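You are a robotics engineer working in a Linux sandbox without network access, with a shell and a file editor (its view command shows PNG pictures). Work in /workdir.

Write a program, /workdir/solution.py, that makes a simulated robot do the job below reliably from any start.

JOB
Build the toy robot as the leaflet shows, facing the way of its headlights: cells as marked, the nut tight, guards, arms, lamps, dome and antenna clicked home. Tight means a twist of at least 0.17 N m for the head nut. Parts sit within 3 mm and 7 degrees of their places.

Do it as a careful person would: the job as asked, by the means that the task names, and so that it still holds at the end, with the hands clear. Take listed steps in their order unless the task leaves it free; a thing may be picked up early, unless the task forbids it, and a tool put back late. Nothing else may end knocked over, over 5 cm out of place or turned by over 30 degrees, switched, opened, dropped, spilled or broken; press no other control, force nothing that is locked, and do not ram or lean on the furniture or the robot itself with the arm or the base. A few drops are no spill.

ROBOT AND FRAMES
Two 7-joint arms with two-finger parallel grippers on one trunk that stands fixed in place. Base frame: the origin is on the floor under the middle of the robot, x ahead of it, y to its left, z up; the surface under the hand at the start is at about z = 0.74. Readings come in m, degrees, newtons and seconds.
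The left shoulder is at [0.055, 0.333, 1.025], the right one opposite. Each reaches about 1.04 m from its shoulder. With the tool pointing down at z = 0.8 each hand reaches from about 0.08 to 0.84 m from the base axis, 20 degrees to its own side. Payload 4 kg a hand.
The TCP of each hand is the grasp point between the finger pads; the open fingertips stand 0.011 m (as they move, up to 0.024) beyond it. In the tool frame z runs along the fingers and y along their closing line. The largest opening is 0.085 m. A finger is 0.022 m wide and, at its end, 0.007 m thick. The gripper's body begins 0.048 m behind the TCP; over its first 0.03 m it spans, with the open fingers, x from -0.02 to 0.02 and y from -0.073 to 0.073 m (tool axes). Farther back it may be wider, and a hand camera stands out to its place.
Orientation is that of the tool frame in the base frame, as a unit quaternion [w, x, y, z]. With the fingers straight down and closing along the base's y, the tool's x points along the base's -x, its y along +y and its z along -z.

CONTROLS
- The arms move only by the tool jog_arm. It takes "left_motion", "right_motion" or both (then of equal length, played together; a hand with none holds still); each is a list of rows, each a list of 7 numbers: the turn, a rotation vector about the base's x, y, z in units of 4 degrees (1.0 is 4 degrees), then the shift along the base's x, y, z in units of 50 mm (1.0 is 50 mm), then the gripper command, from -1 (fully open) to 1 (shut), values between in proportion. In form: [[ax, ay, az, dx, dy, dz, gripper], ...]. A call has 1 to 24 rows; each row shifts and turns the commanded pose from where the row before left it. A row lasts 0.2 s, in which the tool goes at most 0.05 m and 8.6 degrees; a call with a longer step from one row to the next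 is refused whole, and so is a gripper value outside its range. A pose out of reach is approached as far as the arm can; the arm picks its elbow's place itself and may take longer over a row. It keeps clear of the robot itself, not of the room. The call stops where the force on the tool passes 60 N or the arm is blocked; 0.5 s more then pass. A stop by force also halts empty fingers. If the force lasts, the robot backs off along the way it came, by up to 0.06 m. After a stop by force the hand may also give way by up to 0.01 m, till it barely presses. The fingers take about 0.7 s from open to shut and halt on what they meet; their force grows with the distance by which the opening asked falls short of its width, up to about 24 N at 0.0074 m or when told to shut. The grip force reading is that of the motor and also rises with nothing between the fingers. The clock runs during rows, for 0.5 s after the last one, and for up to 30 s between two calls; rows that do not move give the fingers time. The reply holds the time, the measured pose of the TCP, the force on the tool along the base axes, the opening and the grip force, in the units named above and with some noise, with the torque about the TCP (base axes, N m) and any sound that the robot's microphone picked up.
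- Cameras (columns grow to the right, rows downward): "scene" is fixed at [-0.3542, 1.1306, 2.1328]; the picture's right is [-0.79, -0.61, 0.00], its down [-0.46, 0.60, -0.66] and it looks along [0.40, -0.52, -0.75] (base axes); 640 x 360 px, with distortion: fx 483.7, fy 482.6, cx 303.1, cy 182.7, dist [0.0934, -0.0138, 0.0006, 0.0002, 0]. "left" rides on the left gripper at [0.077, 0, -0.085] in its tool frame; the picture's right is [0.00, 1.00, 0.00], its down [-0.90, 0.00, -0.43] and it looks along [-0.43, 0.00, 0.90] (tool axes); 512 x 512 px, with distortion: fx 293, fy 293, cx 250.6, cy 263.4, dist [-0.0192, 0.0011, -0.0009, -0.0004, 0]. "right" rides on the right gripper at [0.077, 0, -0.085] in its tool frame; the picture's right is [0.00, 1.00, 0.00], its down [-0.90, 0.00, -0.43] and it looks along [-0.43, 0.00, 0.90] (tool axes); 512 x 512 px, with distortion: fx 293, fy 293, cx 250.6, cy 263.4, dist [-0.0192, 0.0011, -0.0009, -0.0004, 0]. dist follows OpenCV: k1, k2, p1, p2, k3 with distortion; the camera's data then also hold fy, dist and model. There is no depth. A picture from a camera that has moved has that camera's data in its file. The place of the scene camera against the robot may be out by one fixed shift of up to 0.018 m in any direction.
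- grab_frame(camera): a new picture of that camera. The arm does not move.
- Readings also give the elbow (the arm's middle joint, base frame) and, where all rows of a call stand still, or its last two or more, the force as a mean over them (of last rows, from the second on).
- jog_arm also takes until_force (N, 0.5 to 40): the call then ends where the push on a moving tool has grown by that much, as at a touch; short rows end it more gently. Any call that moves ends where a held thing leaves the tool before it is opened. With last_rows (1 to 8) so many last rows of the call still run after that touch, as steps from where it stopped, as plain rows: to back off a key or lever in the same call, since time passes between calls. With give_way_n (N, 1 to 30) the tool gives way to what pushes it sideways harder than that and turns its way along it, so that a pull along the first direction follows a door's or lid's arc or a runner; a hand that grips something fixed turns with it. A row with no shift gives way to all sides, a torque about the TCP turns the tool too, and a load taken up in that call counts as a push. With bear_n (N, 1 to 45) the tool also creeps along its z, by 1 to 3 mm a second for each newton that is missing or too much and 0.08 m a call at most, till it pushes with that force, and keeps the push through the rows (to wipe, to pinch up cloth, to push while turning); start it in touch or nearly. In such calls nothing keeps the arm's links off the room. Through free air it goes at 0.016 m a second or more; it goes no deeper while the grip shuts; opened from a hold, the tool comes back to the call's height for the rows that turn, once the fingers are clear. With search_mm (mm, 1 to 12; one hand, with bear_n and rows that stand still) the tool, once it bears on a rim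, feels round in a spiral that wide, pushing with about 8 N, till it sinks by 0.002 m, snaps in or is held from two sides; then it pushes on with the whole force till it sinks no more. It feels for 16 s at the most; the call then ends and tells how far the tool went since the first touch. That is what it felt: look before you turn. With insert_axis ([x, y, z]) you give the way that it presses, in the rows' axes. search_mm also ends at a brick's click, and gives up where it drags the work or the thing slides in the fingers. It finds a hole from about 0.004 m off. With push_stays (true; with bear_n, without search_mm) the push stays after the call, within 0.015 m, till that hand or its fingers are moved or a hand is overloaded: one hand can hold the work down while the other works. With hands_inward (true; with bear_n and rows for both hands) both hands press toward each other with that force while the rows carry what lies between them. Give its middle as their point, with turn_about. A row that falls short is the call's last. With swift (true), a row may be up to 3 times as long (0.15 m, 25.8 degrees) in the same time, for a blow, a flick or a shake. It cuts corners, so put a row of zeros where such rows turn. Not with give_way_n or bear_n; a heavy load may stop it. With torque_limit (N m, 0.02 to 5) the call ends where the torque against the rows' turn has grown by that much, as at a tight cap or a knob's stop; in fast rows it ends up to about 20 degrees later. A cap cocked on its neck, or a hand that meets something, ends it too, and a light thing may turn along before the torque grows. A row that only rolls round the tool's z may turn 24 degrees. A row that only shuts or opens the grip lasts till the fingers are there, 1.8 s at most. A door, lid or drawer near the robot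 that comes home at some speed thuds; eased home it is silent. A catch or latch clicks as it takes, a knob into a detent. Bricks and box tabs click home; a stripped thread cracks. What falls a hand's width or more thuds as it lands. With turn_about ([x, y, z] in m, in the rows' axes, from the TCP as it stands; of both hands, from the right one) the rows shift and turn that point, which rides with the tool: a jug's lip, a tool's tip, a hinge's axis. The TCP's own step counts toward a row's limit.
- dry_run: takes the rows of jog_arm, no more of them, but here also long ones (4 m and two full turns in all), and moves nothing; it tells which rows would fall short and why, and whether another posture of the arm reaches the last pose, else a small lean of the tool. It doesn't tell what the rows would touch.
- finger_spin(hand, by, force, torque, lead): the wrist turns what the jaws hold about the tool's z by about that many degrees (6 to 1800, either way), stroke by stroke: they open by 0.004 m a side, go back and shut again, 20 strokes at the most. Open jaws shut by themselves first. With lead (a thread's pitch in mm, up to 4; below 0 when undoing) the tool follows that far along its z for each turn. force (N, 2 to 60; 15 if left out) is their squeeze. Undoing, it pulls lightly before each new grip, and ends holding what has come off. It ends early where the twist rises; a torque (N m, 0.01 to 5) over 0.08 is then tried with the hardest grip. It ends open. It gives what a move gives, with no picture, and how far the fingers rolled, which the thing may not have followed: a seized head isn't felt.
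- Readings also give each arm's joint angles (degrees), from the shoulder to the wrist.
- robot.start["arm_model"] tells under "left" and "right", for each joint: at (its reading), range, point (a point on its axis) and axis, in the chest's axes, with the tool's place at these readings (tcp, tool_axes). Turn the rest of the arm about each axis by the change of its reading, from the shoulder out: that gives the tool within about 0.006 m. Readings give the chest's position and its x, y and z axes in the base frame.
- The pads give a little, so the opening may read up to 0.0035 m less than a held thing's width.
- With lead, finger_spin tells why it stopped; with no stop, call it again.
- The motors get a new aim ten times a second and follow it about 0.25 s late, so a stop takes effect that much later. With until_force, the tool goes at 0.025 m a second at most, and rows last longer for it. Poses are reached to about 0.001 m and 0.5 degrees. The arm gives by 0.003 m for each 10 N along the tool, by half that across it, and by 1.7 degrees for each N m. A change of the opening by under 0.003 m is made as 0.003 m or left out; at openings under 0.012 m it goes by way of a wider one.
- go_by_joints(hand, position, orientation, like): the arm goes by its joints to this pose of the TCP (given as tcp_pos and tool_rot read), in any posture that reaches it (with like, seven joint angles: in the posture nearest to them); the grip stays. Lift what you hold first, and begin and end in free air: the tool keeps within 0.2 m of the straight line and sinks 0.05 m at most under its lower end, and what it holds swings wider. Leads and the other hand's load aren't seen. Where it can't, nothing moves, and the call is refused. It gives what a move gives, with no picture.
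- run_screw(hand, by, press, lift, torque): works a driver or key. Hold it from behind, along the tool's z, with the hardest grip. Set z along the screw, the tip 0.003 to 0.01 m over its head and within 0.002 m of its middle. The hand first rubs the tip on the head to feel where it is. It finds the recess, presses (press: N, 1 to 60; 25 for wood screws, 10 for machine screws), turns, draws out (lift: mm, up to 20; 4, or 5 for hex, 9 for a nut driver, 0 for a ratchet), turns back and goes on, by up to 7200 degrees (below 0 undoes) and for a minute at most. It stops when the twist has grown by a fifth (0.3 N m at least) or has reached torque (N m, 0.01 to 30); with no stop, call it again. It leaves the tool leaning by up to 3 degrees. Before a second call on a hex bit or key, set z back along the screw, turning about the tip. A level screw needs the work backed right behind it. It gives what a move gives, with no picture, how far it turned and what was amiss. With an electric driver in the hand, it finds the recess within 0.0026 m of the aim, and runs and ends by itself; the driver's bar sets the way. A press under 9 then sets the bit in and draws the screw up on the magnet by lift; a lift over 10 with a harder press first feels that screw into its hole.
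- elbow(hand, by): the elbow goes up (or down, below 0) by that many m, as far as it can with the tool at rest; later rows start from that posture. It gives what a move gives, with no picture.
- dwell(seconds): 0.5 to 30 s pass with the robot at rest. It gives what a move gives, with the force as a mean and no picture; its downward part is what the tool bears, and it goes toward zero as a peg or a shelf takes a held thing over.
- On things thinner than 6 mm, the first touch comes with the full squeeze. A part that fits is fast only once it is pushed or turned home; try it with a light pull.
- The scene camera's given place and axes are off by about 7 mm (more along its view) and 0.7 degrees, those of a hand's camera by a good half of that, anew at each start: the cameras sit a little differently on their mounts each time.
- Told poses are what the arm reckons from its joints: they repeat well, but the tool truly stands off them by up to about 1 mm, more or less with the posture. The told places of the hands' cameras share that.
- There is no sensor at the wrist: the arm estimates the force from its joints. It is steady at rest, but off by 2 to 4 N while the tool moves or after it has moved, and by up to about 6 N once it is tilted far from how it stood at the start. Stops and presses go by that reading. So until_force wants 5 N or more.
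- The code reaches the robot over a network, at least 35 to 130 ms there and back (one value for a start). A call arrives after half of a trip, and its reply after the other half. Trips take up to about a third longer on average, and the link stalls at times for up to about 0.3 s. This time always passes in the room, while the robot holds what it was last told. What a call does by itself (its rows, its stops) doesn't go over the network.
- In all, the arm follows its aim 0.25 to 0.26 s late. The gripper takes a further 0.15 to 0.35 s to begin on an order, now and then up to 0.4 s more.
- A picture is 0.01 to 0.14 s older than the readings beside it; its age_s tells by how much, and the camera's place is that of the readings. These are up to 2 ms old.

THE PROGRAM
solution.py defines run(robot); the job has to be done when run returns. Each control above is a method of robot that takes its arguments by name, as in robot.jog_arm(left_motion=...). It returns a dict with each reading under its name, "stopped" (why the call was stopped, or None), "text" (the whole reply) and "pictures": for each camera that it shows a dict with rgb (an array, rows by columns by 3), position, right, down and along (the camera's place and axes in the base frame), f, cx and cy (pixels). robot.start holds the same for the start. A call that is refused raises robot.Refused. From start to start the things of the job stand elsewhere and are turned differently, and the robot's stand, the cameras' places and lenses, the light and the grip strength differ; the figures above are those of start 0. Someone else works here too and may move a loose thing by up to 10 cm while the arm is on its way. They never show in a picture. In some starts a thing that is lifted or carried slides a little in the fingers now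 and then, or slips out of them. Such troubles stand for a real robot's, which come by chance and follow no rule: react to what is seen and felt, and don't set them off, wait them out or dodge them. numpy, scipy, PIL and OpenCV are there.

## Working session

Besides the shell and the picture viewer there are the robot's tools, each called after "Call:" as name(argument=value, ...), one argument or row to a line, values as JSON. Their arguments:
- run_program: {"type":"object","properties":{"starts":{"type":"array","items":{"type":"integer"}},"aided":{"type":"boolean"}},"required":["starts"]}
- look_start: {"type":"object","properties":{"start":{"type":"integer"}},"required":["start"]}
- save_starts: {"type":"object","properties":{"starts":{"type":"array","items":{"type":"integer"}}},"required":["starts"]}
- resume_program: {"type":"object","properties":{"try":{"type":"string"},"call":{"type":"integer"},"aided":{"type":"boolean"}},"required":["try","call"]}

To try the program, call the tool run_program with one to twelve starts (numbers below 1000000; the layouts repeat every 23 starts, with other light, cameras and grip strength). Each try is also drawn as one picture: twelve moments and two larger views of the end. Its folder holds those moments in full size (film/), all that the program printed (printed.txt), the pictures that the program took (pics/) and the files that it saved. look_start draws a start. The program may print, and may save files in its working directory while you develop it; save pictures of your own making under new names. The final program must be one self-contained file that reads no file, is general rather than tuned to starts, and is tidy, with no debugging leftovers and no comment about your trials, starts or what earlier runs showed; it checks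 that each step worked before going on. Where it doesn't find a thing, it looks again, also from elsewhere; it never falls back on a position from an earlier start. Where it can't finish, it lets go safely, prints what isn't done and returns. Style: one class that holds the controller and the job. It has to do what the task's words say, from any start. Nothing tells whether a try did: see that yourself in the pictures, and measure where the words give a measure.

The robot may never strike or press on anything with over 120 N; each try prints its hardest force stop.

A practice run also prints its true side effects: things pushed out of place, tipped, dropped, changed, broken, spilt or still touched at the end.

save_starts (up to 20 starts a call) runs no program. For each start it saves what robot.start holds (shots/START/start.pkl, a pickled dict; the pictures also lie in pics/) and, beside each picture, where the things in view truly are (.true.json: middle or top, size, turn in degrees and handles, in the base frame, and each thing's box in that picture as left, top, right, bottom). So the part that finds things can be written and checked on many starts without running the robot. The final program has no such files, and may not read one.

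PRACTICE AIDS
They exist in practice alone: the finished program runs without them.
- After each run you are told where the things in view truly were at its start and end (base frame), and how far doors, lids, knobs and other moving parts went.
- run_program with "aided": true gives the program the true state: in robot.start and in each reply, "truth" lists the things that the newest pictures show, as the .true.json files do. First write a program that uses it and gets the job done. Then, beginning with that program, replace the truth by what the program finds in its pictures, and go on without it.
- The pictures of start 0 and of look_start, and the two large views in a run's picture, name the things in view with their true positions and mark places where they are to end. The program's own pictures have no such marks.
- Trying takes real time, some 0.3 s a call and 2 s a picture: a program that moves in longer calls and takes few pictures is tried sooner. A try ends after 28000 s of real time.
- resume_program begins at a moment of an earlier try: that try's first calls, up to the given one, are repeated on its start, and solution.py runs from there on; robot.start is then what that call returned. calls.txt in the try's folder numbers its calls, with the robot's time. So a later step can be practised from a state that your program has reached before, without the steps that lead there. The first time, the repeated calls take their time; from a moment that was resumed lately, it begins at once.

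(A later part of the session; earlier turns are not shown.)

```bash
cd /workdir; ls; wc -l src/*; ls dev; ls runs | tail -20
```

```text
dev
log.txt
old
pics
runs
shots
solution.py
src
src_011
start0
view
   116 src/a_head.py
    91 src/b_kin.py
   123 src/c_mesh.py
   180 src/d_shapes.py
   106 src/e_render.py
    96 src/f_colour.py
   149 src/g_fit.py
   317 src/h_find.py
   427 src/i_room.py
   659 src/j_job.py
  2264 total
P_antenna.pkl
P_arm.pkl
P_backpack.pkl
P_base.pkl
P_cell.pkl
P_claw.pkl
P_cover.pkl
P_dome.pkl
P_green lamp.pkl
P_guard.pkl
P_head.pkl
P_neck ring.pkl
P_nut.pkl
P_panel.pkl
P_torso.pkl
P_waist ring.pkl
S.py
V.py
X.py
__pycache__
ba.py
build.py
c1.py
cal1.pkl
cmp.py
colour.tpl
crops.py
d1.py
dall.sh
dbg.py
det0.pkl
det10.pkl
det11.pkl
det12.pkl
det14.pkl
det16.pkl
det2.pkl
det20.pkl
det3.pkl
det6.pkl
det7.pkl
det9.pkl
dims.py
dims0.py
dims1.pkl
dims2.py
e1.py
e10.py
e2.py
e3.py
e4.py
e5.py
e6.py
e7.py
e8.py
e9.py
ed.py
geo.py
gmm.py
h1.py
h10.py
h2.py
h3.py
h3_guard.pkl
h3_held010.pkl
h3_held011.pkl
h3_lamp.pkl
h3a.txt
h3b.txt
h4.py
h5.py
h6.py
h7.py
h8.py
h9.py
ikfit.py
lab.pkl
lab.py
lab2.pkl
lab2.py
lab3.pkl
lab3.py
lab4.py
lg.py
lib.py
montage.py
o1.txt
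o2.txt
orth2.py
ortho.py
p1.py
p1a.txt
p1b.txt
p2.py
p3.py
p4.py
plotc.py
py
r1.py
shapes.tpl
t1.py
t2.py
t3.py
tab.py
tpl.py
tr.py
vw.py
008_start12
008_start14
008_start16
008_start2
008_start20
008_start3
008_start6
008_start7
008_start9
009_start12
009_start9
010_start32
010_start35
010_start48
010_start51
010_start53
010_start57
011_start69
011_start80
011_start81
```

```bash
cd /workdir; cat src/j_job.py
```

```text
# ---------------------------------------------------------------- the controller and the job

SURVEY = [("left", (0.45, 0.52), 100), ("right", (0.45, -0.26), -90), ("right", (0.45, -0.02), -90), ("left", (0.45, 0.27), 90)]
SECOND_SURVEY = [("left", (0.36, 0.38), 180), ("left", (0.62, 0.38), -60), ("right", (0.36, -0.12), 180), ("right", (0.62, -0.14), 60)]
PECKS = np.array([(0, 0, 0), (0, 0, 0), (1, 0, 1), (-1, 0, -1), (0, 1, -1), (0, -1, 1), (1, 1, 0), (-1, -1, 0), (1, -1, 0),
                  (-1, 1, 0)]) * (0.9 * MM, 0.9 * MM, 0.015)
PUSHES = (24, 32, 40)
NUT_PITCH, NUT_TORQUE = 1.0, 0.25
TRIES = 12


@functools.lru_cache(8)
def finger_mesh(tenths):
    return mesh(finger_pieces(tenths * 0.1 * MM), 20)


class ToyBuilder:
    """Finds the parts with the hand cameras and fits them in the leaflet's order, checking each one.

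    A setback raises RuntimeError; the step is then taken up again from what is seen."""

    def __init__(self, robot):
        self.robot, self.state, self.setbacks = robot, robot.start, (RuntimeError, ValueError, robot.Refused)
        self.orders = dict.fromkeys(HANDS, -1.0)
        self.mounts = dict.fromkeys(HANDS, MOUNT)
        self.biases = {hand: np.zeros(3) for hand in HANDS}
        self.misreadings = {hand: [] for hand in HANDS}
        self.whites = dict.fromkeys(HANDS, np.full(3, 128.0))
        self.mat, self.leaflet, self.barred = shift(0.48, 0.06, MAT_TOP), [], []
        self.parts = [Record(kind=kind, T=None, last=None, plain=False, shunned=[], views=[], fast=False)
                      for kind in KINDS.values() for _ in range(kind.count)]
        self.toy, self.held, self.clicked = {"base": self.parts[0]}, None, False

    # ------------------------------------------------------------ moving

    def call(self, control, **arguments):
        """Works a control; tells whether it ran to its end."""
        self.state = getattr(self.robot, control)(**arguments)
        self.clicked |= any(sound in self.state["text"].partition("heard:")[2] for sound in ("snap", "click"))
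        if self.held and self.width(self.held.hand) < 0.5 * self.held.width:
            part, self.held = self.held, None
            part.T, part.last = None, (self.tool(part.hand) @ inverse(part.hold))[:3, 3]
            raise RuntimeError("the %s slipped out of the fingers" % part.kind.name)
        stopped = self.state["stopped"]
        if stopped and self.held and control != "dwell":
            self.call("dwell", seconds=0.5)
        return not stopped

    def reading(self, hand):
        w, *xyz = self.state[hand + "_tool_rot"]
        return pose(self.state[hand + "_tcp_pos"], Rotation.from_quat([*xyz, w]).as_matrix())

    def tool(self, hand):
        return shift(self.biases[hand] + np.mean(self.misreadings[hand], axis=0)) @ self.reading(hand)

    def joints(self, hand):
        return np.array(self.state[hand + "_joint angles"], float)

    def width(self, hand):
        return self.state[hand + "_grip_width"]

    def play(self, hand, steps, **options):
        """Plays steps (a shift and a rotation vector each) as rows; tells whether nothing stopped the hand."""
        rows = []
        for step in np.reshape(steps, (-1, 6)):
            count = 1 + int(max(np.linalg.norm(step[:3]) / 0.049, np.degrees(np.linalg.norm(step[3:])) / 8.5))
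            rows += [[*np.degrees(step[3:]) / 4 / count, *step[:3] / 0.05 / count, self.orders[hand]]] * count
        return all(self.call("jog_arm", **{hand + "_motion": rows[k:k + 24]}, **options) for k in range(0, len(rows), 24))

    def jog(self, hand, poses):
        return self.play(hand, list(map(offset, poses, [self.tool(hand), *poses])))

    def glide(self, hand, goal, stride=0.01):
        return self.jog(hand, between(self.tool(hand), goal, stride))

    def creep(self, hand, goal, stride=0.005, force=8):
        """A straight, slow move that ends at a touch."""
        count = 1 + int(max(np.divide(apart(goal, self.tool(hand)), (stride, 4))))
        return self.play(hand, [offset(goal, self.tool(hand)) / count] * count, until_force=force)

    def settle(self, hand, goal):
        """Takes out what the arm is still off its goal."""
        for _ in range(3):
            if np.any(np.greater(apart(goal, self.tool(hand)), (0.3 * MM, 0.3))):
                self.glide(hand, goal, 0.005)

    def push(self, hand, force, wobble=0.0):
        """Bears down on what is under the hand, circling a little if that brings no click."""
        self.play(hand, np.zeros((10, 6)), bear_n=force, insert_axis=[0, 0, -1])
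        if wobble and not self.clicked:
            ring = np.r_[np.zeros((1, 2)), circle(wobble, 8), np.zeros((1, 2))]
            self.play(hand, np.c_[np.diff(ring, axis=0), np.zeros((9, 4))], bear_n=force, insert_axis=[0, 0, -1])

    def order(self, hand, opening):
        self.orders[hand] = float(np.clip(1 - 2 * opening / 0.085, -1, 1))

    def grip(self, hand, opening):
        self.order(hand, opening)
        self.play(hand, np.zeros(6))

    def back_off(self, hand, distance):
        """Draws the open fingers off what is between them, as far as the arm reaches well."""
        ways = [backed_off(self.tool(hand), share * distance) for share in (1, 0.8, 0.6, 0.4)]
        self.glide(hand, ways[np.argmax(np.r_[postures(hand, ways[:-1])[:, 3] > 14, True])], 0.008)

    def raise_elbow(self, hand):
        if abs(swivel(hand, self.joints(hand))) > 12:
            self.call("elbow", hand=hand, by=0.3)

    def travel(self, hand, goal, opening=None):
        """Goes to a pose in free air, round what stands between; tells whether it got there."""
        self.raise_elbow(hand)
        widths = self.width(hand), self.width(hand) if opening is None else opening
        loads = [hand_points(widths[0]), hand_points(*widths), hand_points(widths[1])]
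        if self.held and self.held.hand == hand:
            loads = [np.r_[points, moved(inverse(self.held.hold), self.held.kind.shape.cloud[::7])] for points in loads]
        legs = route(self.room(self.held, parked=False), hand, self.joints(hand), self.tool(hand), goal, loads)
        for k, leg in enumerate(legs or ()):
            if k == 1 and opening is not None:
                self.order(hand, opening)
            if k > 1:
                self.raise_elbow(hand)
            if apart(leg[-1], self.tool(hand))[0] > 0.5 * MM or len(leg) > 1 or k == 1:
                if not self.jog(hand, leg) or apart(leg[-1], self.tool(hand))[0] > 0.02:
                    return False
        return bool(legs) and np.all(np.less(apart(goal, self.tool(hand)), (8 * MM, 5)))

    def park(self, hand):
        for _ in range(2):
            if apart(self.tool(hand), PARKS[hand])[0] > 0.01:
                self.travel(hand, PARKS[hand], 0.085)

    def reach(self, hand, goal, opening=None):
        """Parks the other hand and takes this one to a pose."""
        self.park(OTHER[hand])
        if not self.travel(hand, goal, opening):
            self.barred.append((hand, goal[:2, 3]))
            raise RuntimeError("the %s hand found no way" % hand)

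    # ------------------------------------------------------------ seeing

    def bodies(self, *but):
        parts = [part for part in self.parts if part.T is not None and not any(part is other for other in but)]
        return self.leaflet + [(STANDS, self.mat)] + [(part.kind.shape, part.T) for part in parts]

    def loose(self, kind):
        return [p for p in self.parts if p.kind is kind and not any(p is other for other in self.toy.values())]

    def room(self, *but, parked=True):
        joints = {hand: postures(hand, PARKS[hand]) if parked else self.joints(hand) for hand in HANDS}
        floor = MAT_TOP + (0.27 if self.toy["base"].T is None else 0.06)
        return room_round(self.mat, self.bodies(*but), joints, floor, self.barred)

    def view_of(self, hand, picture):
        matrix = np.array([[picture["f"], 0, picture["cx"]], [0, picture["fy"], picture["cy"]], [0, 0, 1]])
        warp = cv2.initUndistortRectifyMap(matrix, np.array(picture["dist"]), None, matrix, picture["rgb"].shape[1::-1], cv2.CV_32FC1)
        axes = Rotation.from_matrix(np.transpose([picture[k] for k in ("right", "down", "along")])).as_matrix()
        told = pose(picture["position"], axes) @ inverse(MOUNT)
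        self.misreadings[hand].append(told[:3, 3] - self.reading(hand)[:3, 3])
        tool = shift(self.biases[hand]) @ told
        view = Record(image=cv2.remap(picture["rgb"], *warp, cv2.INTER_CUBIC, borderMode=cv2.BORDER_REPLICATE),
                      focal=matrix.diagonal()[:2], centre=matrix[:2, 2], hand=hand, told=told, tool=tool,
                      camera=tool @ self.mounts[hand], fingers=finger_mesh(round(self.width(hand) / MM * 10)),
                      white=self.whites[hand], slack=0.4 * MM, play=np.zeros(7))
        view.tones = colour_index(view, view.image).astype(np.int32)
        return view

    def look(self, hand):
        self.call("dwell", seconds=0.5)
        return self.view_of(hand, self.robot.grab_frame(camera=hand)["pictures"][hand])

    def look_at(self, point, distance, directions, hands=HANDS):
        """A list with a view of the point, along one of the directions if possible; empty if no hand gets there."""
        room = self.room()
        options = [(cost + 0.5 * (apart(self.tool(OTHER[hand]), PARKS[OTHER[hand]])[0] > 0.01), hand, tool)
                   for hand in hands for tool, cost in zip(*viewpoints(room, hand, point, distance, directions))]
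        for cost, hand, tool in sorted(options, key=lambda option: option[0])[:4]:
            if np.isfinite(cost):
                self.park(OTHER[hand])
                if self.travel(hand, tool, 0.085):
                    return [self.look(hand)]
        return []

    def look_round(self, places):
        """Views of the bench from above."""
        views = []
        for hand, (x, y), yaw in places:
            if abs(y - self.tool(OTHER[hand])[1, 3]) < 0.35:
                self.park(OTHER[hand])
            if self.travel(hand, pose((x, y, 1.06), downward(yaw)), None if self.held else 0.085):
                views.append(self.look(hand))
        return views

    def whiten(self, views):
        for hand in HANDS:
            self.whites[hand] = whiteness([view for view in views if view.hand == hand])
        for view in views:
            view.white = self.whites[view.hand]
            view.tones = colour_index(view, view.image).astype(np.int32)

    def survey(self):
        """Calibrates the cameras and finds the mat, the leaflet and all the parts."""
        views = [self.view_of(hand, self.state["pictures"][hand]) for hand in HANDS] + self.look_round(SURVEY)
        self.whiten(views)
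        self.mounts, self.biases = calibrate(views, [], (28, 20, 12, 6, 3))
        self.mat = find_mat(views).T
        self.leaflet = [(LEAFLET, find_leaflet(views, self.mat).T)]
        base = self.toy["base"]
        if not self.find(base, views, SIDES[:1]) and not self.find(base, views + self.look_round(SECOND_SURVEY), SIDES[:1]):
            raise RuntimeError("the base was not found")
        for hand, yaw, descent in (("left", 60, 72), ("left", 5, 55), ("right", -5, 55), ("right", -60, 72)):
            views += self.look_at(moved(base.T, (0, 0, 0.05)), 0.34, slope(yaw, descent), [hand])
        self.whiten(views)
        mark = Record(shape=base.kind.shape, T=levelled(base.T), prior=certainty((0.02, 0.02, 1e-4), (0.02, 0.02, 5)))
        self.mounts, self.biases = calibrate(views, [mark], (8, 6, 4, 3, 2, 1.5))
        base.T, base.views = mark.T, views
        self.mat = fit(MAT, self.mat, certainty((0.01, 0.01, 1e-4), (0.02, 0.02, 2)), views, self.bodies(), (3, 2)).T
        missing = [part for part in self.parts[1:] if not self.find(part, views, part.kind.common)]
        if missing:
            views = views + self.look_round(SECOND_SURVEY)
        for part in missing:
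            self.find(part, views, part.kind.sides)
        base.plain = twin_proof(base.kind, base.T, views, self.bodies(base)) > 2
        self.study(base)

    def find(self, part, views, sides):
        """Searches views for a part; tells whether they show it."""
        found = search(part.kind, views, self.bodies(part), self.mat, sides)
        part.T, part.plain, part.views = found.T if found.merit > 0.55 else None, found.lead > 1, views
        return part.T is not None

    def recover(self, part):
        """Looks for a lost part: round the place where it was last, all over the bench, then behind the toy."""
        near = lambda point, yaws: sum((self.look_at(np.r_[point[:2], MAT_TOP], 0.33, slope(yaw, 66)) for yaw in yaws), [])
        views, foot = [], self.toy["base"].T[:3, 3]
        for more in (lambda: [] if part.last is None else near(part.last, (-70, 70)), lambda: self.look_round(SURVEY),
                     lambda: self.look_round(SECOND_SURVEY), lambda: near(foot + (0.09, 0, 0), (-110, 110))):
            views = views + more()
            if views and self.find(part, views, part.kind.sides):
                return
        raise RuntimeError("the %s was not found" % part.kind.name)

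    def inspect(self, part, view):
        """Refines a loose part's pose with a close view; earlier views count as long as that one bears them out."""
        kind, others = part.kind, self.bodies(part)
        middle = moved(part.T, kind.shape.middle)
        views = [view] + sorted(part.views, key=lambda old: np.linalg.norm(old.camera[:3, 3] - middle))[:5]
        for old in views[1:]:
            old.slack = 1.5 * MM
        mark_free(views, others, self.mat)
        found = borne = identify(kind, middle, [view], others, self.mat, kind.sides, [part.T])
        if part.views:
            joint = identify(kind, middle, views, others, self.mat, kind.sides, [part.T, found.T])
            rival = judged(kind.shape, joint.T, joint.information, [view], others, (2, 1.5))
            found, borne, views = (joint, rival, views) if lead_of(found, [rival]) < 1.5 else (found, found, [view])
        if borne.merit < 0.5:
            part.T, part.last = None, middle
            raise RuntimeError("the %s is not where it was" % kind.name)
        part.plain = found.lead > 1 or part.plain and len(views) > 1 and difference(kind, found.T, part.T) < 30
        part.T, part.views = nearest_alike(kind, found.T, part.T), views

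    def study(self, part):
        """Looks at a loose part from more sides until it is plain which way it lies."""
        shape = part.kind.shape
        axis = part.T[:3, 0 if abs(part.T[2, 2]) > 0.7 else 2]
        for turns in (0, 90, 45) if part.kind.name in TWINS else (90, 0):
            if not part.plain:
                sights = [slope(bearing(axis) + turns + back, 50) for back in (0, 180)]
                for view in self.look_at(moved(part.T, shape.middle), 0.2 + shape.radius, sights):
                    self.inspect(part, view)

    def track(self, view, parent):
        """Brings the toy's pose, and that of one of its parts, into line with a view."""
< truncated lines 276-355 >
        if apart(self.tool(hand), tool)[0] < 2.5 * MM:
            self.settle(hand, tool)
            self.grip(hand, 0)
            if -4 * MM < self.width(hand) - move.width < 3 * MM:
                part.hold, part.hand, part.width, part.fast = move.hold, hand, self.width(hand), False
                self.held, self.clicked = part, False
                return
            self.grip(hand, move.opening)
        self.back_off(hand, 0.055)
        part.views = []
        raise RuntimeError("the fingers missed the %s" % part.kind.name)

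    def take(self, part, move):
        """Picks a loose part up as planned."""
        hand, tool = move.hand, move.start @ move.hold
        part.T = move.start
        part.shunned.append((hand, tool))
        self.reach(hand, backed_off(tool, 0.055), move.opening)
        self.inspect(part, self.look(hand))
        if np.any(np.greater(apart(part.T, move.start), (5 * MM, 7))):
            part.shunned.pop()
            raise RuntimeError("the %s lies otherwise than planned" % part.kind.name)
        self.grasp(part, move)
        part.home = part.T
        self.glide(hand, shift(0.025 * UP) @ self.tool(hand), 0.006)

    def let_go(self):
        part, self.held = self.held, None
        part.T = self.tool(part.hand) @ inverse(part.hold)
        self.grip(part.hand, openings(part.width + 0.3 * MM)[1])
        self.back_off(part.hand, 0.045)

    def set_down(self, goal):
        """Leaves the held part on the mat."""
        part, hand, shape = self.held, self.held.hand, self.held.kind.shape
        self.reach(hand, shift(0.03 * UP) @ goal @ part.hold)
        with contextlib.suppress(RuntimeError):
            self.regard_held(self.look(hand))
        self.settle(hand, shift(0.02 * UP) @ goal @ part.hold)
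        self.creep(hand, goal @ part.hold)
        self.let_go()
        upright = aligning(goal[:3, :3] @ side_of(goal)[2, :3], UP) @ goal
        part.T, part.views = standing(shape, upright, np.r_[moved(goal, shape.middle)[:2], MAT_TOP]), []
        self.inspect(part, self.look(hand))

    def put_aside(self):
        """Frees the hand: its part goes back into its stand, or onto a free place of the mat."""
        part, room = self.held, self.room(self.held)
        if part.kind.name in HOMES and part.home[2, 2] > 0.9:
            return self.set_down(part.home)
        for goals, fines in landings(part.kind, SIDES, free_spot(room), lambda rest: 0.0):
            costs = station_costs(room, goals @ part.hold, part.width, openings(part.width)[1], 0.03)[HANDS.index(part.hand)] + fines
            if np.isfinite(costs.min()):
                return self.set_down(goals[np.argmin(costs)])
        return self.set_down(part.home)

    def best_fitting(self, step, part, room, T):
        """The best move from T to a step's seat; a panel that lies flat goes to the other hand, for an onward move."""
        direct = lambda T, hands: best_move(part, room, T, *seats(step, self.toy[step.parent].T), step.depth + HOVER, True, hands)
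        if step.label != "panel" or T[2, 2] > 0.9:
            return direct(T, HANDS)
        moves = [best_move(part, room, T, meetings(taker), np.zeros(2), 0, hands=[OTHER[taker]]) for taker in HANDS]
        for move, taker in zip(moves, HANDS):
            if np.isfinite(move.cost):
                move.onward = direct(move.goal, [taker])
                move.cost = (move.cost + move.onward.cost) / 2
        return min(moves, key=lambda move: move.cost)

    def hand_over(self, move):
        """Passes the held part to the other hand; gives that hand's move."""
        part, giver, onward = self.held, move.hand, move.onward
        self.reach(giver, move.goal @ aligning(onward.hold[:3, 2], -UP) @ part.hold)
        self.regard_held(self.look(giver))
        if not any(self.travel(onward.hand, part.T @ onward.hold @ shift(-back * UP), 0.025) for back in (0.13, 0.16, 0.19)):
            raise RuntimeError("the hands found no way to meet")
        self.grasp(part, onward)
        self.grip(giver, move.opening)
        self.glide(giver, self.tool(giver) @ shift(-0.12 * UP))
        return onward

    def fetch(self, step):
        """Takes a part for a step, by way of the mat if it can't go on the toy as it lies; gives the move."""
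        for _ in range(4):
            plans = []
            for part in self.loose(step.kind):
                if part.T is None:
                    self.recover(part)
                self.study(part)
                plans.append((self.best_fitting(step, part, self.room(part), part.T), part))
            move, part = min(plans, key=lambda plan: plan[0].cost)
            detour, room = Record(cost=np.inf), self.room(part)
            if move.cost > 6.5:
                onward = lambda T: self.best_fitting(step, part, room, T).cost
                detour = best_stopover(part, room, free_spot(self.room()), side_of(step.seat), move.cost, onward)
            if np.isfinite(detour.cost):
                self.take(part, detour)
                part.shunned = []
                self.set_down(detour.goal)
            elif np.isfinite(move.cost):
                self.take(part, move)
                return self.hand_over(move) if hasattr(move, "onward") else move
            else:
                break
        raise RuntimeError("no hand can fit the %s as it lies" % step.label)

    def over(self, step, height, peck=(0, 0, 0)):
        """The tool pose that has the held part at a height over its seat, a peck (x, y, yaw) aside."""
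        parent = self.toy[step.parent].T
        return nudged(parent @ self.held.seat, np.r_[parent[:3, :3] @ (*peck[:2], height), 0, 0, peck[2]]) @ self.held.hold

    def height(self, step):
        """How high the held part is over its seat."""
        return ((self.tool(self.held.hand) - self.over(step, 0)) @ inverse(self.held.hold))[2, 3]

    def aim_at(self, step, move):
        """Notes in which of its alike poses, and from how high, the held part is to go into its seat."""
        part, parent = self.held, self.toy[step.parent].T
        part.seat, part.planned = nearest_alike(step.kind, step.seat, inverse(parent) @ move.goal), move.hold
        part.drop = step.drops[np.argmin(np.abs(step.drops - (move.goal - parent @ step.seat)[2, 3]))]

    def align(self, step, doubt=False):
        """Measures the held part and the toy in one picture, and makes sure that the hand still has room at the seat."""
        part, view = self.held, self.look(self.held.hand)
        self.regard_held(view, doubt)
        self.track(view, self.toy[step.parent])
        tool = self.over(step, part.drop + 2 * MM)
        if np.any(np.greater(apart(part.hold, part.planned), (3 * MM, 4))):
            if np.isinf(crowding(self.room(part), [(hand_points(part.width), (np.inf,))], tool[None])[0]):
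                raise RuntimeError("the %s has shifted too far in the fingers" % part.kind.name)

    def lower(self, step, peck):
        """Lowers the held part till it is in its seat or meets something. An arm swings in the fingers instead of
        pushing back, so its entry is seen, not felt."""
        hand, drop = self.held.hand, self.held.drop
        floor, probe = drop or -1.5 * MM, (3.5 if step.swings else 6) * MM
        entered = max(min(self.height(step) - 2 * MM, step.depth) - probe, floor)
        for stage, (target, stride, force) in enumerate(((entered, 0.002, 6), (drop + 4 * MM, 0.005, 12), (floor, 0.002, 8))):
            if target < self.height(step) - 0.3 * MM:
                self.creep(hand, self.over(step, target, peck), stride, force)
            if step.swings and stage == 0:
                self.align(step, doubt=True)
            if self.height(step) > target + 1.8 * MM:
                return

    def insert(self, step):
        """Lowers the held part into its seat, feeling round for the way if it meets a rim."""
        hand, height = self.held.hand, step.depth
        self.align(step)
        if step.gate.any():
            self.glide(hand, self.over(step, height + 5 * MM, step.gate))
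        for peck in PECKS:
            self.settle(hand, self.over(step, height + 3 * MM))
            self.align(step)
            self.settle(hand, self.over(step, height + 2 * MM, peck))
            self.lower(step, peck)
            if self.height(step) < self.held.drop + step.proud:
                return
            height = self.height(step) if self.height(step) < step.depth - 8 * MM else step.depth
        raise RuntimeError("the %s did not go in" % step.label)

    def withdraw(self, step):
        """Draws the held part off its seat."""
        rise = step.depth + 5 * MM - self.height(step)
        if rise > 0:
            self.glide(self.held.hand, shift(rise * UP) @ self.tool(self.held.hand), 0.006)
            aside = self.toy[step.parent].T[:3, :3] @ step.gate
            self.glide(self.held.hand, shift(aside + 5 * MM * UP) @ self.tool(self.held.hand))

    def tighten(self):
        """Starts the held nut on its thread and spins it till it is tight."""
        part, hand = self.held, self.held.hand
        strokes = int(np.clip((160 - SIDE[hand] * self.joints(hand)[6]) / 8, 1, 24))
        self.play(hand, [(0, 0, 0, 0, 0, -np.radians(8))] * strokes, bear_n=5, insert_axis=[0, 0, -1], torque_limit=0.15)
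        self.held = None
        for _ in range(6):
            self.call("finger_spin", hand=hand, by=720, lead=NUT_PITCH, torque=NUT_TORQUE, force=20)
            part.fast = "torque asked" in str(self.state["stopped"])
            if part.fast or self.width(hand) < 0.8 * part.width:
                break
        self.held = part

    def press(self, step, part):
        """Presses on a part with the shut fingers till it clicks, or has slid home; gives a list with a view of it."""
        parent, seen, rise = self.toy[step.parent], part.T, step.depth + 6 * MM
        part.T = nearest_alike(step.kind, parent.T @ step.seat, seen)
        plan, part.T = best_press(self.room(), part.T @ shift(step.top * UP)), seen
        if np.isinf(plan.cost):
            return []
        hand, on_parent, self.clicked = plan.hand, inverse(parent.T) @ plan.tool, False
        self.reach(hand, shift((rise + 0.02) * UP) @ plan.tool, 0.0)
        self.track(self.look(hand), parent)
        tool = parent.T @ on_parent
        over = lambda: self.tool(hand)[2, 3] - tool[2, 3]
        done = lambda: self.clicked if step.click else over() < 3 * MM
        self.settle(hand, shift(rise * UP) @ tool)
        self.creep(hand, shift(-2 * MM * UP) @ tool, 0.003)
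        for force in PUSHES if step.click else (14,):
            if not done() and over() > -4 * MM:
                self.push(hand, force, 0.7 * MM)
        part.fast = done()
        self.glide(hand, shift(0.04 * UP) @ tool)
        return [self.look(hand)]

    def retake(self, step, part):
        """Takes a part that sits askew off the toy again; gives the move that puts it back."""
        move = self.best_fitting(step, part, self.room(part), part.T)
        if np.isinf(move.cost):
            raise RuntimeError("no hand can take the %s again" % step.label)
        part.T = move.start
        self.reach(move.hand, backed_off(move.start @ move.hold, 0.055), move.opening)
        self.grasp(part, move)
        del self.toy[step.label]
        if step.label == "nut":
            self.held = None
            self.call("finger_spin", hand=move.hand, by=-1800, lead=-NUT_PITCH, force=25)
            self.grip(move.hand, 0)
            self.held = part
        self.aim_at(step, move)
        self.withdraw(step)
        return move

    def place(self, step, move):
        """Fits the held part and lets go of it; gives a list with a view of it."""
        part, hand = self.held, self.held.hand
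        self.aim_at(step, move)
        part.shunned = [*part.shunned, (hand, move.goal @ move.hold)]
        self.reach(hand, self.over(step, step.depth + HOVER + np.linalg.norm(step.gate), 2 * step.gate))
        try:
            self.insert(step)
            for k, force in enumerate(PUSHES[:2] if step.click and not step.swings else ()):
                if not self.clicked:
                    self.push(hand, force, 0.7 * MM * k)
        except RuntimeError:
            if self.held:
                self.withdraw(step)
            else:
                self.toy[step.label], part.T, part.fast = part, self.toy[step.parent].T @ part.seat, self.clicked and step.click
            raise
        part.fast = self.clicked and step.click
        if step.label == "nut":
            self.tighten()
        self.toy[step.label] = part
        self.let_go()
        return [self.look(hand)]

    def mount(self, step):
        """One go at a step, from whatever the last one left; tells whether its part is now seen to be home."""
        if self.held:
            self.put_aside()
        views = [] if step.label in self.toy else self.place(step, self.fetch(step))
        part = self.toy[step.label]
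        seated = self.check(step, part, views)
        for _ in range(2):
            if step.top and not (part.fast if step.click else seated):
                seated = self.check(step, part, self.press(step, part))
        if part.fast if step.click else seated and (part.fast or step.label != "nut"):
            return True
        self.place(step, self.retake(step, part))
        return False

    def persist(self, step):
        """Works at a step till it is done; tells whether it is."""
        self.barred = []
        for _ in range(TRIES):
            try:
                if self.mount(step):
                    return True
            except self.setbacks as setback:
                print("%s: %s" % (step.label, setback))
        return False

    def clear_away(self):
        """Sets down what is held and takes both hands away from the toy."""
        for _ in range(2):
            if self.held:
                with contextlib.suppress(*self.setbacks):
                    self.put_aside()
        if self.held:
            with contextlib.suppress(*self.setbacks):
                self.creep(self.held.hand, shift(-0.35 * UP) @ self.tool(self.held.hand))
                self.let_go()
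        for hand in HANDS * 2:
            self.park(hand)

    def build(self):
        """Does the job; gives the labels of the steps that are not done."""
        remaining = list(STEPS)
        try:
            self.survey()
            for again in (True, False):
                while remaining and self.persist(remaining[0]):
                    del remaining[0]
                if remaining:
                    break
                remaining = self.review() if again else []
        except self.setbacks as setback:
            print(setback)
        self.clear_away()
        return [step.label for step in remaining]


def run(robot):
    remaining = ToyBuilder(robot).build()
    print("Not done: " + ", ".join(remaining) if remaining else "The toy robot is built.")
```

```bash
cd /workdir; sed -n 274,358p src/j_job.py; cat dev/dbg.py
```

```text
    def track(self, view, parent):
        """Brings the toy's pose, and that of one of its parts, into line with a view."""
        base, parts = self.toy["base"], list(self.toy.values())
        before, others, view.slack = base.T, self.bodies(*parts), 0.05 * MM
        whole = joined([(p.kind.shape, inverse(before) @ p.T) for p in parts])
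        found = judged(whole, levelled(before), certainty((0.002, 0.002, 0.0007), (0.15, 0.15, 0.5)), [view], others, (6, 3, 2, 1.5))
        if found.merit < 0.7:
            loose = certainty((0.006, 0.006, 0.0007), (0.15, 0.15, 4))
            other = max((judged(whole, levelled(before), loose, [view], others, (10, 6, 3, 2, 1.5), nudged(before, np.r_[xy, 0, 0, 0, yaw]))
                         for xy in circle(4 * MM, 4) for yaw in (-0.04, 0.04)), key=lambda found: found.score)
            found = other if lead_of(other, [found]) > 2 else found
        lost = found.merit < 0.35 and found.seen > 100
        if lost:
            self.glide(view.hand, shift(max(1.12 - view.tool[2, 3], 0) * UP) @ self.tool(view.hand))
            found = search(Record(**{**vars(base.kind), "shape": whole}), self.look_round(SURVEY), others, self.mat, SIDES[:1])
        if not lost or found.merit > 0.5:
            for part in parts:
                part.T = found.T @ inverse(before) @ part.T
        if lost:
            raise RuntimeError("the toy is not where it was")
        if parent is not base:
            found = fit(parent.kind.shape, parent.T, certainty(0.0005, (0.4, 0.4, 1.5)), [view], self.bodies(parent), (3, 2, 1.5))
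            if found.match > 0.3:
                parent.T = found.T

    def regard_held(self, view, doubt=False):
        """Measures how the part sits in the fingers; in doubt, it may have swung."""
        part, view.slack = self.held, 0.05 * MM
        found = in_fingers(part.kind.shape, part.hold, part.width, view, self.bodies(part), doubt)
        part.T = found.T if found.merit > 0.4 else view.tool @ inverse(part.hold)
        part.hold = inverse(part.T) @ view.tool
        if found.merit <= 0.4 and found.seen > 60:
            raise RuntimeError("the %s is not seen in the fingers" % part.kind.name)

    def measure(self, step, views):
        """Where the views show the part of a step, at or over its seat."""
        part = self.toy[step.label]
        seat = nearest_alike(step.kind, self.toy[step.parent].T @ step.seat, part.T)
        return on_seat(step.kind.shape, seat, step.depth, (3 + 1.5 * part.fast) * MM, views, self.bodies(part))

    def check(self, step, part, views):
        """Measures a part that was let go on the toy, with more looks if need be; tells whether it sits in its seat."""
        seat, found = self.toy[step.parent].T @ step.seat, Record(merit=0)
        for yaw in (None, 50, -50):
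            if yaw is not None:
                middle = moved(seat, step.kind.shape.middle)
                inward = (self.toy["base"].T[:3, 3] - middle)[:2]
                views = views + self.look_at(middle, 0.23, slope(yaw + bearing(inward) * (np.linalg.norm(inward) > 0.01), 45))
            if views:
                self.track(views[-1], self.toy[step.parent])
                found = self.measure(step, views)
                if found.merit > 0.6 and found.evidence > 40 and (found.lead > 1 or step.click and found.home):
                    break
        if found.merit < 0.4:
            del self.toy[step.label]
            part.T, part.last = None, seat[:3, 3]
            raise RuntimeError("the %s is not on the toy" % step.label)
        seat = nearest_alike(step.kind, self.toy[step.parent].T @ step.seat, part.T)
        part.T = fit(step.kind.shape, seat, certainty(0.0006, (0.5, 0.5, 2)), views, self.bodies(part), (3, 2, 1.5)).T if found.home else found.T
        return found.home and (found.lead > 1 or part.fast or not step.top)

    def review(self):
        """Looks the toy over; gives the steps whose outer parts are seen to be off their seats."""
        views, doubtful = [], []
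        for yaw in (70, -70):
            for view in self.look_at(moved(self.toy["base"].T, (0, 0, 0.16)), 0.27, slope(yaw, 50)):
                self.track(view, self.toy["base"])
                views.append(view)
        for step in STEPS:
            if step.click or step.parent != "base":
                found = self.measure(step, views)
                if found.evidence > 40 and (found.merit < 0.4 or found.lead > 1.5 and not found.home):
                    doubtful.append(step)
        return doubtful

    # ------------------------------------------------------------ handling

    def grasp(self, part, move):
        """Goes down on a part and shuts the fingers on it."""
        hand, tool = move.hand, part.T @ move.hold
        self.glide(hand, backed_off(tool, 0.045))
        self.creep(hand, tool)
        if apart(self.tool(hand), tool)[0] < 2.5 * MM:
            self.settle(hand, tool)
            self.grip(hand, 0)

import pickle, time, sys, traceback, os, glob
np.set_printoptions(precision=2, suppress=True, linewidth=200)
cv2.setNumThreads(1)
LOG = open('log.txt', 'w', buffering=1)
def say(*a): print(*a, file=LOG)
B = None; CAP = 2150
LAST = {}
def _spy(name):
    plain = globals()[name]
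    def logged(*a, **k):
        f = plain(*a, **k); LAST.setdefault(name, []).append(f); del LAST[name][:-30]
        return f
    globals()[name] = logged
for _n in ('fit', 'identify', 'on_seat', 'best_press', 'search', 'judged', 'in_fingers'): _spy(_n)
def d6(A, Bb, frame=None):
    d = offset(A, Bb); R = np.eye(3) if frame is None else frame[:3, :3]
    return '[%.1f %.1f %.1f | %.1f %.1f %.1f]' % (*(d[:3] @ R * 1000), *np.degrees(d[3:] @ R))
class Spy:
    def __init__(self, robot): self.real, self.start, self.Refused, self.n, self.hand = robot, robot.start, robot.Refused, 0, 'left'
    def __getattr__(me, name):
        def f(**k):
            try: r = getattr(me.real, name)(**k)
            except me.Refused as e: say('      REFUSED', name, e); raise
            me.n += 1; t = r['text']
            if r.get('time', 0) > CAP: raise TimeoutError('cap')
            if name == 'grab_frame': return r
            extra = [l for l in t.split('\n') if not any(l.startswith(k) for k in ('time', 'left_', 'right_', 'chest', 'truth', 'left joints', 'right joints', 'stopped in'))]
            if name != 'dwell': me.hand = k.get('hand') or ('left' if 'left_motion' in k else 'right')
            h = me.hand
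            if r['stopped'] or name not in ('jog_arm', 'dwell', 'elbow') or 'bear_n' in k or 'heard' in t or 'leant' in t:
                st = (r['stopped'] or '').replace('the force on the tool changed by as much as was asked; the commanded pose now lies on the row\'s line, as far along as the tool got', 'touch').replace('stopped in ', '')
                say('      #%d t=%.0f %s %s %s F=%s z=%.1f w=%.1f | %s' % (me.n, r['time'], name, {q: v for q, v in k.items() if 'motion' not in q and q != 'insert_axis'}, st, np.array(r[h + '_contact_force']), r[h + '_tcp_pos'][2] * 1000, r[h + '_grip_width'] * 1000, ' '.join(extra)[:400]))
            return r
        return f
class Pick(pickle.Pickler):
    def persistent_id(self, o):
        if isinstance(o, Record):
            for n, k in KINDS.items():
                if o is k: return 'K' + n
            if o is LEAFLET: return 'L'
            if o is STANDS: return 'S'
            if hasattr(o, 'image'): return 'V'
class Unpick(pickle.Unpickler):
    def persistent_load(self, i): return KINDS[i[1:]] if i[0] == 'K' else {'L': LEAFLET, 'S': STANDS, 'V': None}[i]
class Dbg(ToyBuilder):
    cur = 'survey'; nv = 0; resumed = None
    def look(self, hand):
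        v = super().look(hand); self.nv += 1; v.n = self.nv; v.width = self.width(hand)
        cv2.imwrite('v%03d.png' % v.n, v.image[:, :, ::-1]); self.keep(v, 'look', self.held)
        return v
    def keep(self, v, tag, focus):
        if not hasattr(v, 'n'): return
        parts = [(p.kind.name, p.T, p is focus) for p in self.parts if p.T is not None]
        for f in glob.glob('v%03d_look.pkl' % v.n): os.remove(f)
        pickle.dump(dict(tag=self.cur + ' ' + tag, camera=v.camera, tool=v.tool, told=v.told, focal=v.focal, centre=v.centre, white=v.white, hand=v.hand, hold0=getattr(v, 'hold0', None), width=v.width, parts=parts, toy={k: p.T for k, p in self.toy.items()}, fixtures=[self.leaflet[0][1], self.mat] if self.leaflet else [], truth=self.state.get('truth')), open('v%03d_%s.pkl' % (v.n, tag), 'wb'))
    def recover(self, part):
        say('    RECOVER', part.kind.name, part.last); super().recover(part); say('    recovered', part.T[:3, 3], 'merit %.2f' % LAST['search'][-1].merit if LAST.get('search') else '')
    def travel(self, hand, goal, opening=None):
        r = super().travel(hand, goal, opening)
        if not r: say('    TRAVEL FAILED', hand, goal[:3, 3], d6(goal, self.tool(hand)), self.joints(hand), postures(hand, goal))
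        return r
    def survey(self):
        if self.resumed: return
        super().survey(); say('survey t=%.0f cpu=%.0f' % (self.state['time'], time.process_time()), 'base', self.toy['base'].T[:2, 3], round(heading(self.toy['base'].T)), 'missing', [p.kind.name for p in self.parts if p.T is None], 'unsure', [p.kind.name for p in self.parts if not p.plain])
    def persist(self, step):
        if self.resumed:
            if step.label != self.resumed: return True
            self.resumed = None
        return super().persist(step)
    def mount(self, step):
        self.cur = step.label; say('== %s  #%d t=%.0f cpu=%.0f' % (step.label, self.robot.n, self.state['time'], time.process_time()))
        with open('state_%04d.pkl' % self.robot.n, 'wb') as f: Pick(f).dump({k: v for k, v in vars(self).items() if k not in ('robot', 'setbacks', 'state')} | dict(clock=self.state['time'], tcp=self.state['left_tcp_pos'], joints0={h: self.joints(h) for h in HANDS}, ncalls=self.robot.n))
        try: r = super().mount(step)
        except Exception as e:
            say('  !! SETBACK', repr(e), [f.name for f in traceback.extract_tb(e.__traceback__)][2:]); raise
        if not r: say('  !! AGAIN')
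        return r
    def take(self, part, move):
        a, b = move.start @ move.hold, move.goal @ move.hold
        say('  take %s%s %s cost %.1f lean %.0f/%.0f open %.0f at %s up %.0f->%.0f tip %s' % (part.kind.name, ' TO HAND' * hasattr(move, 'onward'), move.hand, move.cost, angle(a[:3, 2], -UP), angle(b[:3, 2], -UP), move.opening * 1000, part.T[:3, 3], angle(move.start[:3, 2], UP), angle(move.goal[:3, 2], UP), (moved(move.hold, finger_tip(move.width) * UP) * 1000).round()))
        super().take(part, move); say('  taken w=%.1f/%.1f' % (self.width(move.hand) * 1000, move.width * 1000))
    def set_down(self, goal):
        say('  SET DOWN', self.held.kind.name, goal[:3, 3]); super().set_down(goal)
    def study(self, part):
        if not part.plain: say('    study', part.kind.name)
        super().study(part)
    def inspect(self, part, view):
        T = part.T; LAST.pop('identify', 0)
        try: super().inspect(part, view)
        finally:
            i = LAST['identify']
            say('    v%d inspect' % view.n, part.T is not None and d6(part.T, T), 'm=%.2f' % i[0].merit, 'lead', ' '.join('%.1f' % f.lead for f in i), 'plain' if part.plain else 'UNSURE', 'ALONE' if len(i) > 1 and len(part.views) == 1 else ''); self.keep(view, 'inspect', part)
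    def regard_held(self, view, doubt=False):
        part = self.held; h = part.hold; c = shift(part.kind.shape.centre); view.hold0 = h
        try: super().regard_held(view, doubt)
        finally:
            f = LAST['in_fingers'][-1]
            say('    v%d held %s m=%.2f n=%d' % (view.n, d6(inverse(part.hold) @ c, inverse(h) @ c), f.merit, f.seen)); self.keep(view, 'held', part)
    def track(self, view, parent):
        T = self.toy['base'].T; P = inverse(T) @ parent.T; LAST['judged'] = []
        try: super().track(view, parent)
        except RuntimeError: say('    v%d toy LOST' % view.n); raise
        T2 = self.toy['base'].T; F = LAST['judged']
        say('    v%d toy %s m=%.2f' % (view.n, d6(T2, T, T), F[0].merit), ('parent %s m=%.2f' % (d6(inverse(T2) @ parent.T, P), LAST['fit'][-1].match)) if parent is not self.toy['base'] else '')
        if self.held: self.keep(view, 'held', self.held)
    def lower(self, step, peck):
        super().lower(step, peck); say('  lowered to %.1f' % (self.height(step) * 1000), 'peck', peck * 1000, 'F', np.array(self.state[self.held.hand + '_contact_force']))
    def press(self, step, part):
        say('  PRESS'); r = super().press(step, part); p = LAST['best_press'][-1]; say('  pressed', part.fast, p.hand, 'cost %.1f lean %.0f' % (p.cost, angle(p.tool[:3, 2], -UP))); return r
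    def retake(self, step, part):
        say('  RETAKE'); return super().retake(step, part)
    def measure(self, step, views):
        f = super().measure(step, views); part = self.toy[step.label]; seat = nearest_alike(part.kind, self.toy[step.parent].T @ step.seat, f.T)
        if self.cur != 'review' or f.merit < .7 or not f.home:
            say('  v%d CHECK %s home=%s fast=%s %s m=%.2f lead %.1f ev %.0f' % (views[-1].n, step.label, f.home, part.fast, d6(f.T, seat, self.toy['base'].T), f.merit, f.lead, f.evidence))
        if self.cur != 'review': T = part.T; part.T = f.T; self.keep(views[-1], 'check', part); part.T = T
        return f
    def review(self):
        self.cur = 'review'; say('== review  #%d t=%.0f' % (self.robot.n, self.state['time'])); r = super().review()
        say('  REVIEW', [s.label for s in r]); return r

def run(robot):
    global B
    B = Dbg(Spy(robot))
    if robot.start['time'] > 1:
        best = None
        for f in sorted(glob.glob('/workdir/runs/*/state_*.pkl')):
            try: d = Unpick(open(f, 'rb')).load()
            except Exception: continue
            miss = sum(np.abs(d['joints0'][h] - B.joints(h)).sum() for h in HANDS) + abs(d['clock'] - robot.start['time']) / 50
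            if best is None or miss < best[0]: best = miss, f, d
        say('resumed from', best[:2]); vars(B).update(best[2]); B.resumed = B.cur; B.robot.n = B.ncalls
        for p in B.parts: p.views = []
    try: left = B.build(); print('LEFT', left)
    except Exception as e: say(traceback.format_exc()); print('EXC', B.cur, repr(e))
    print('t=%.0f cpu=%.0f' % (B.state['time'], time.process_time())); say('== end t=%.0f' % B.state['time'])
```

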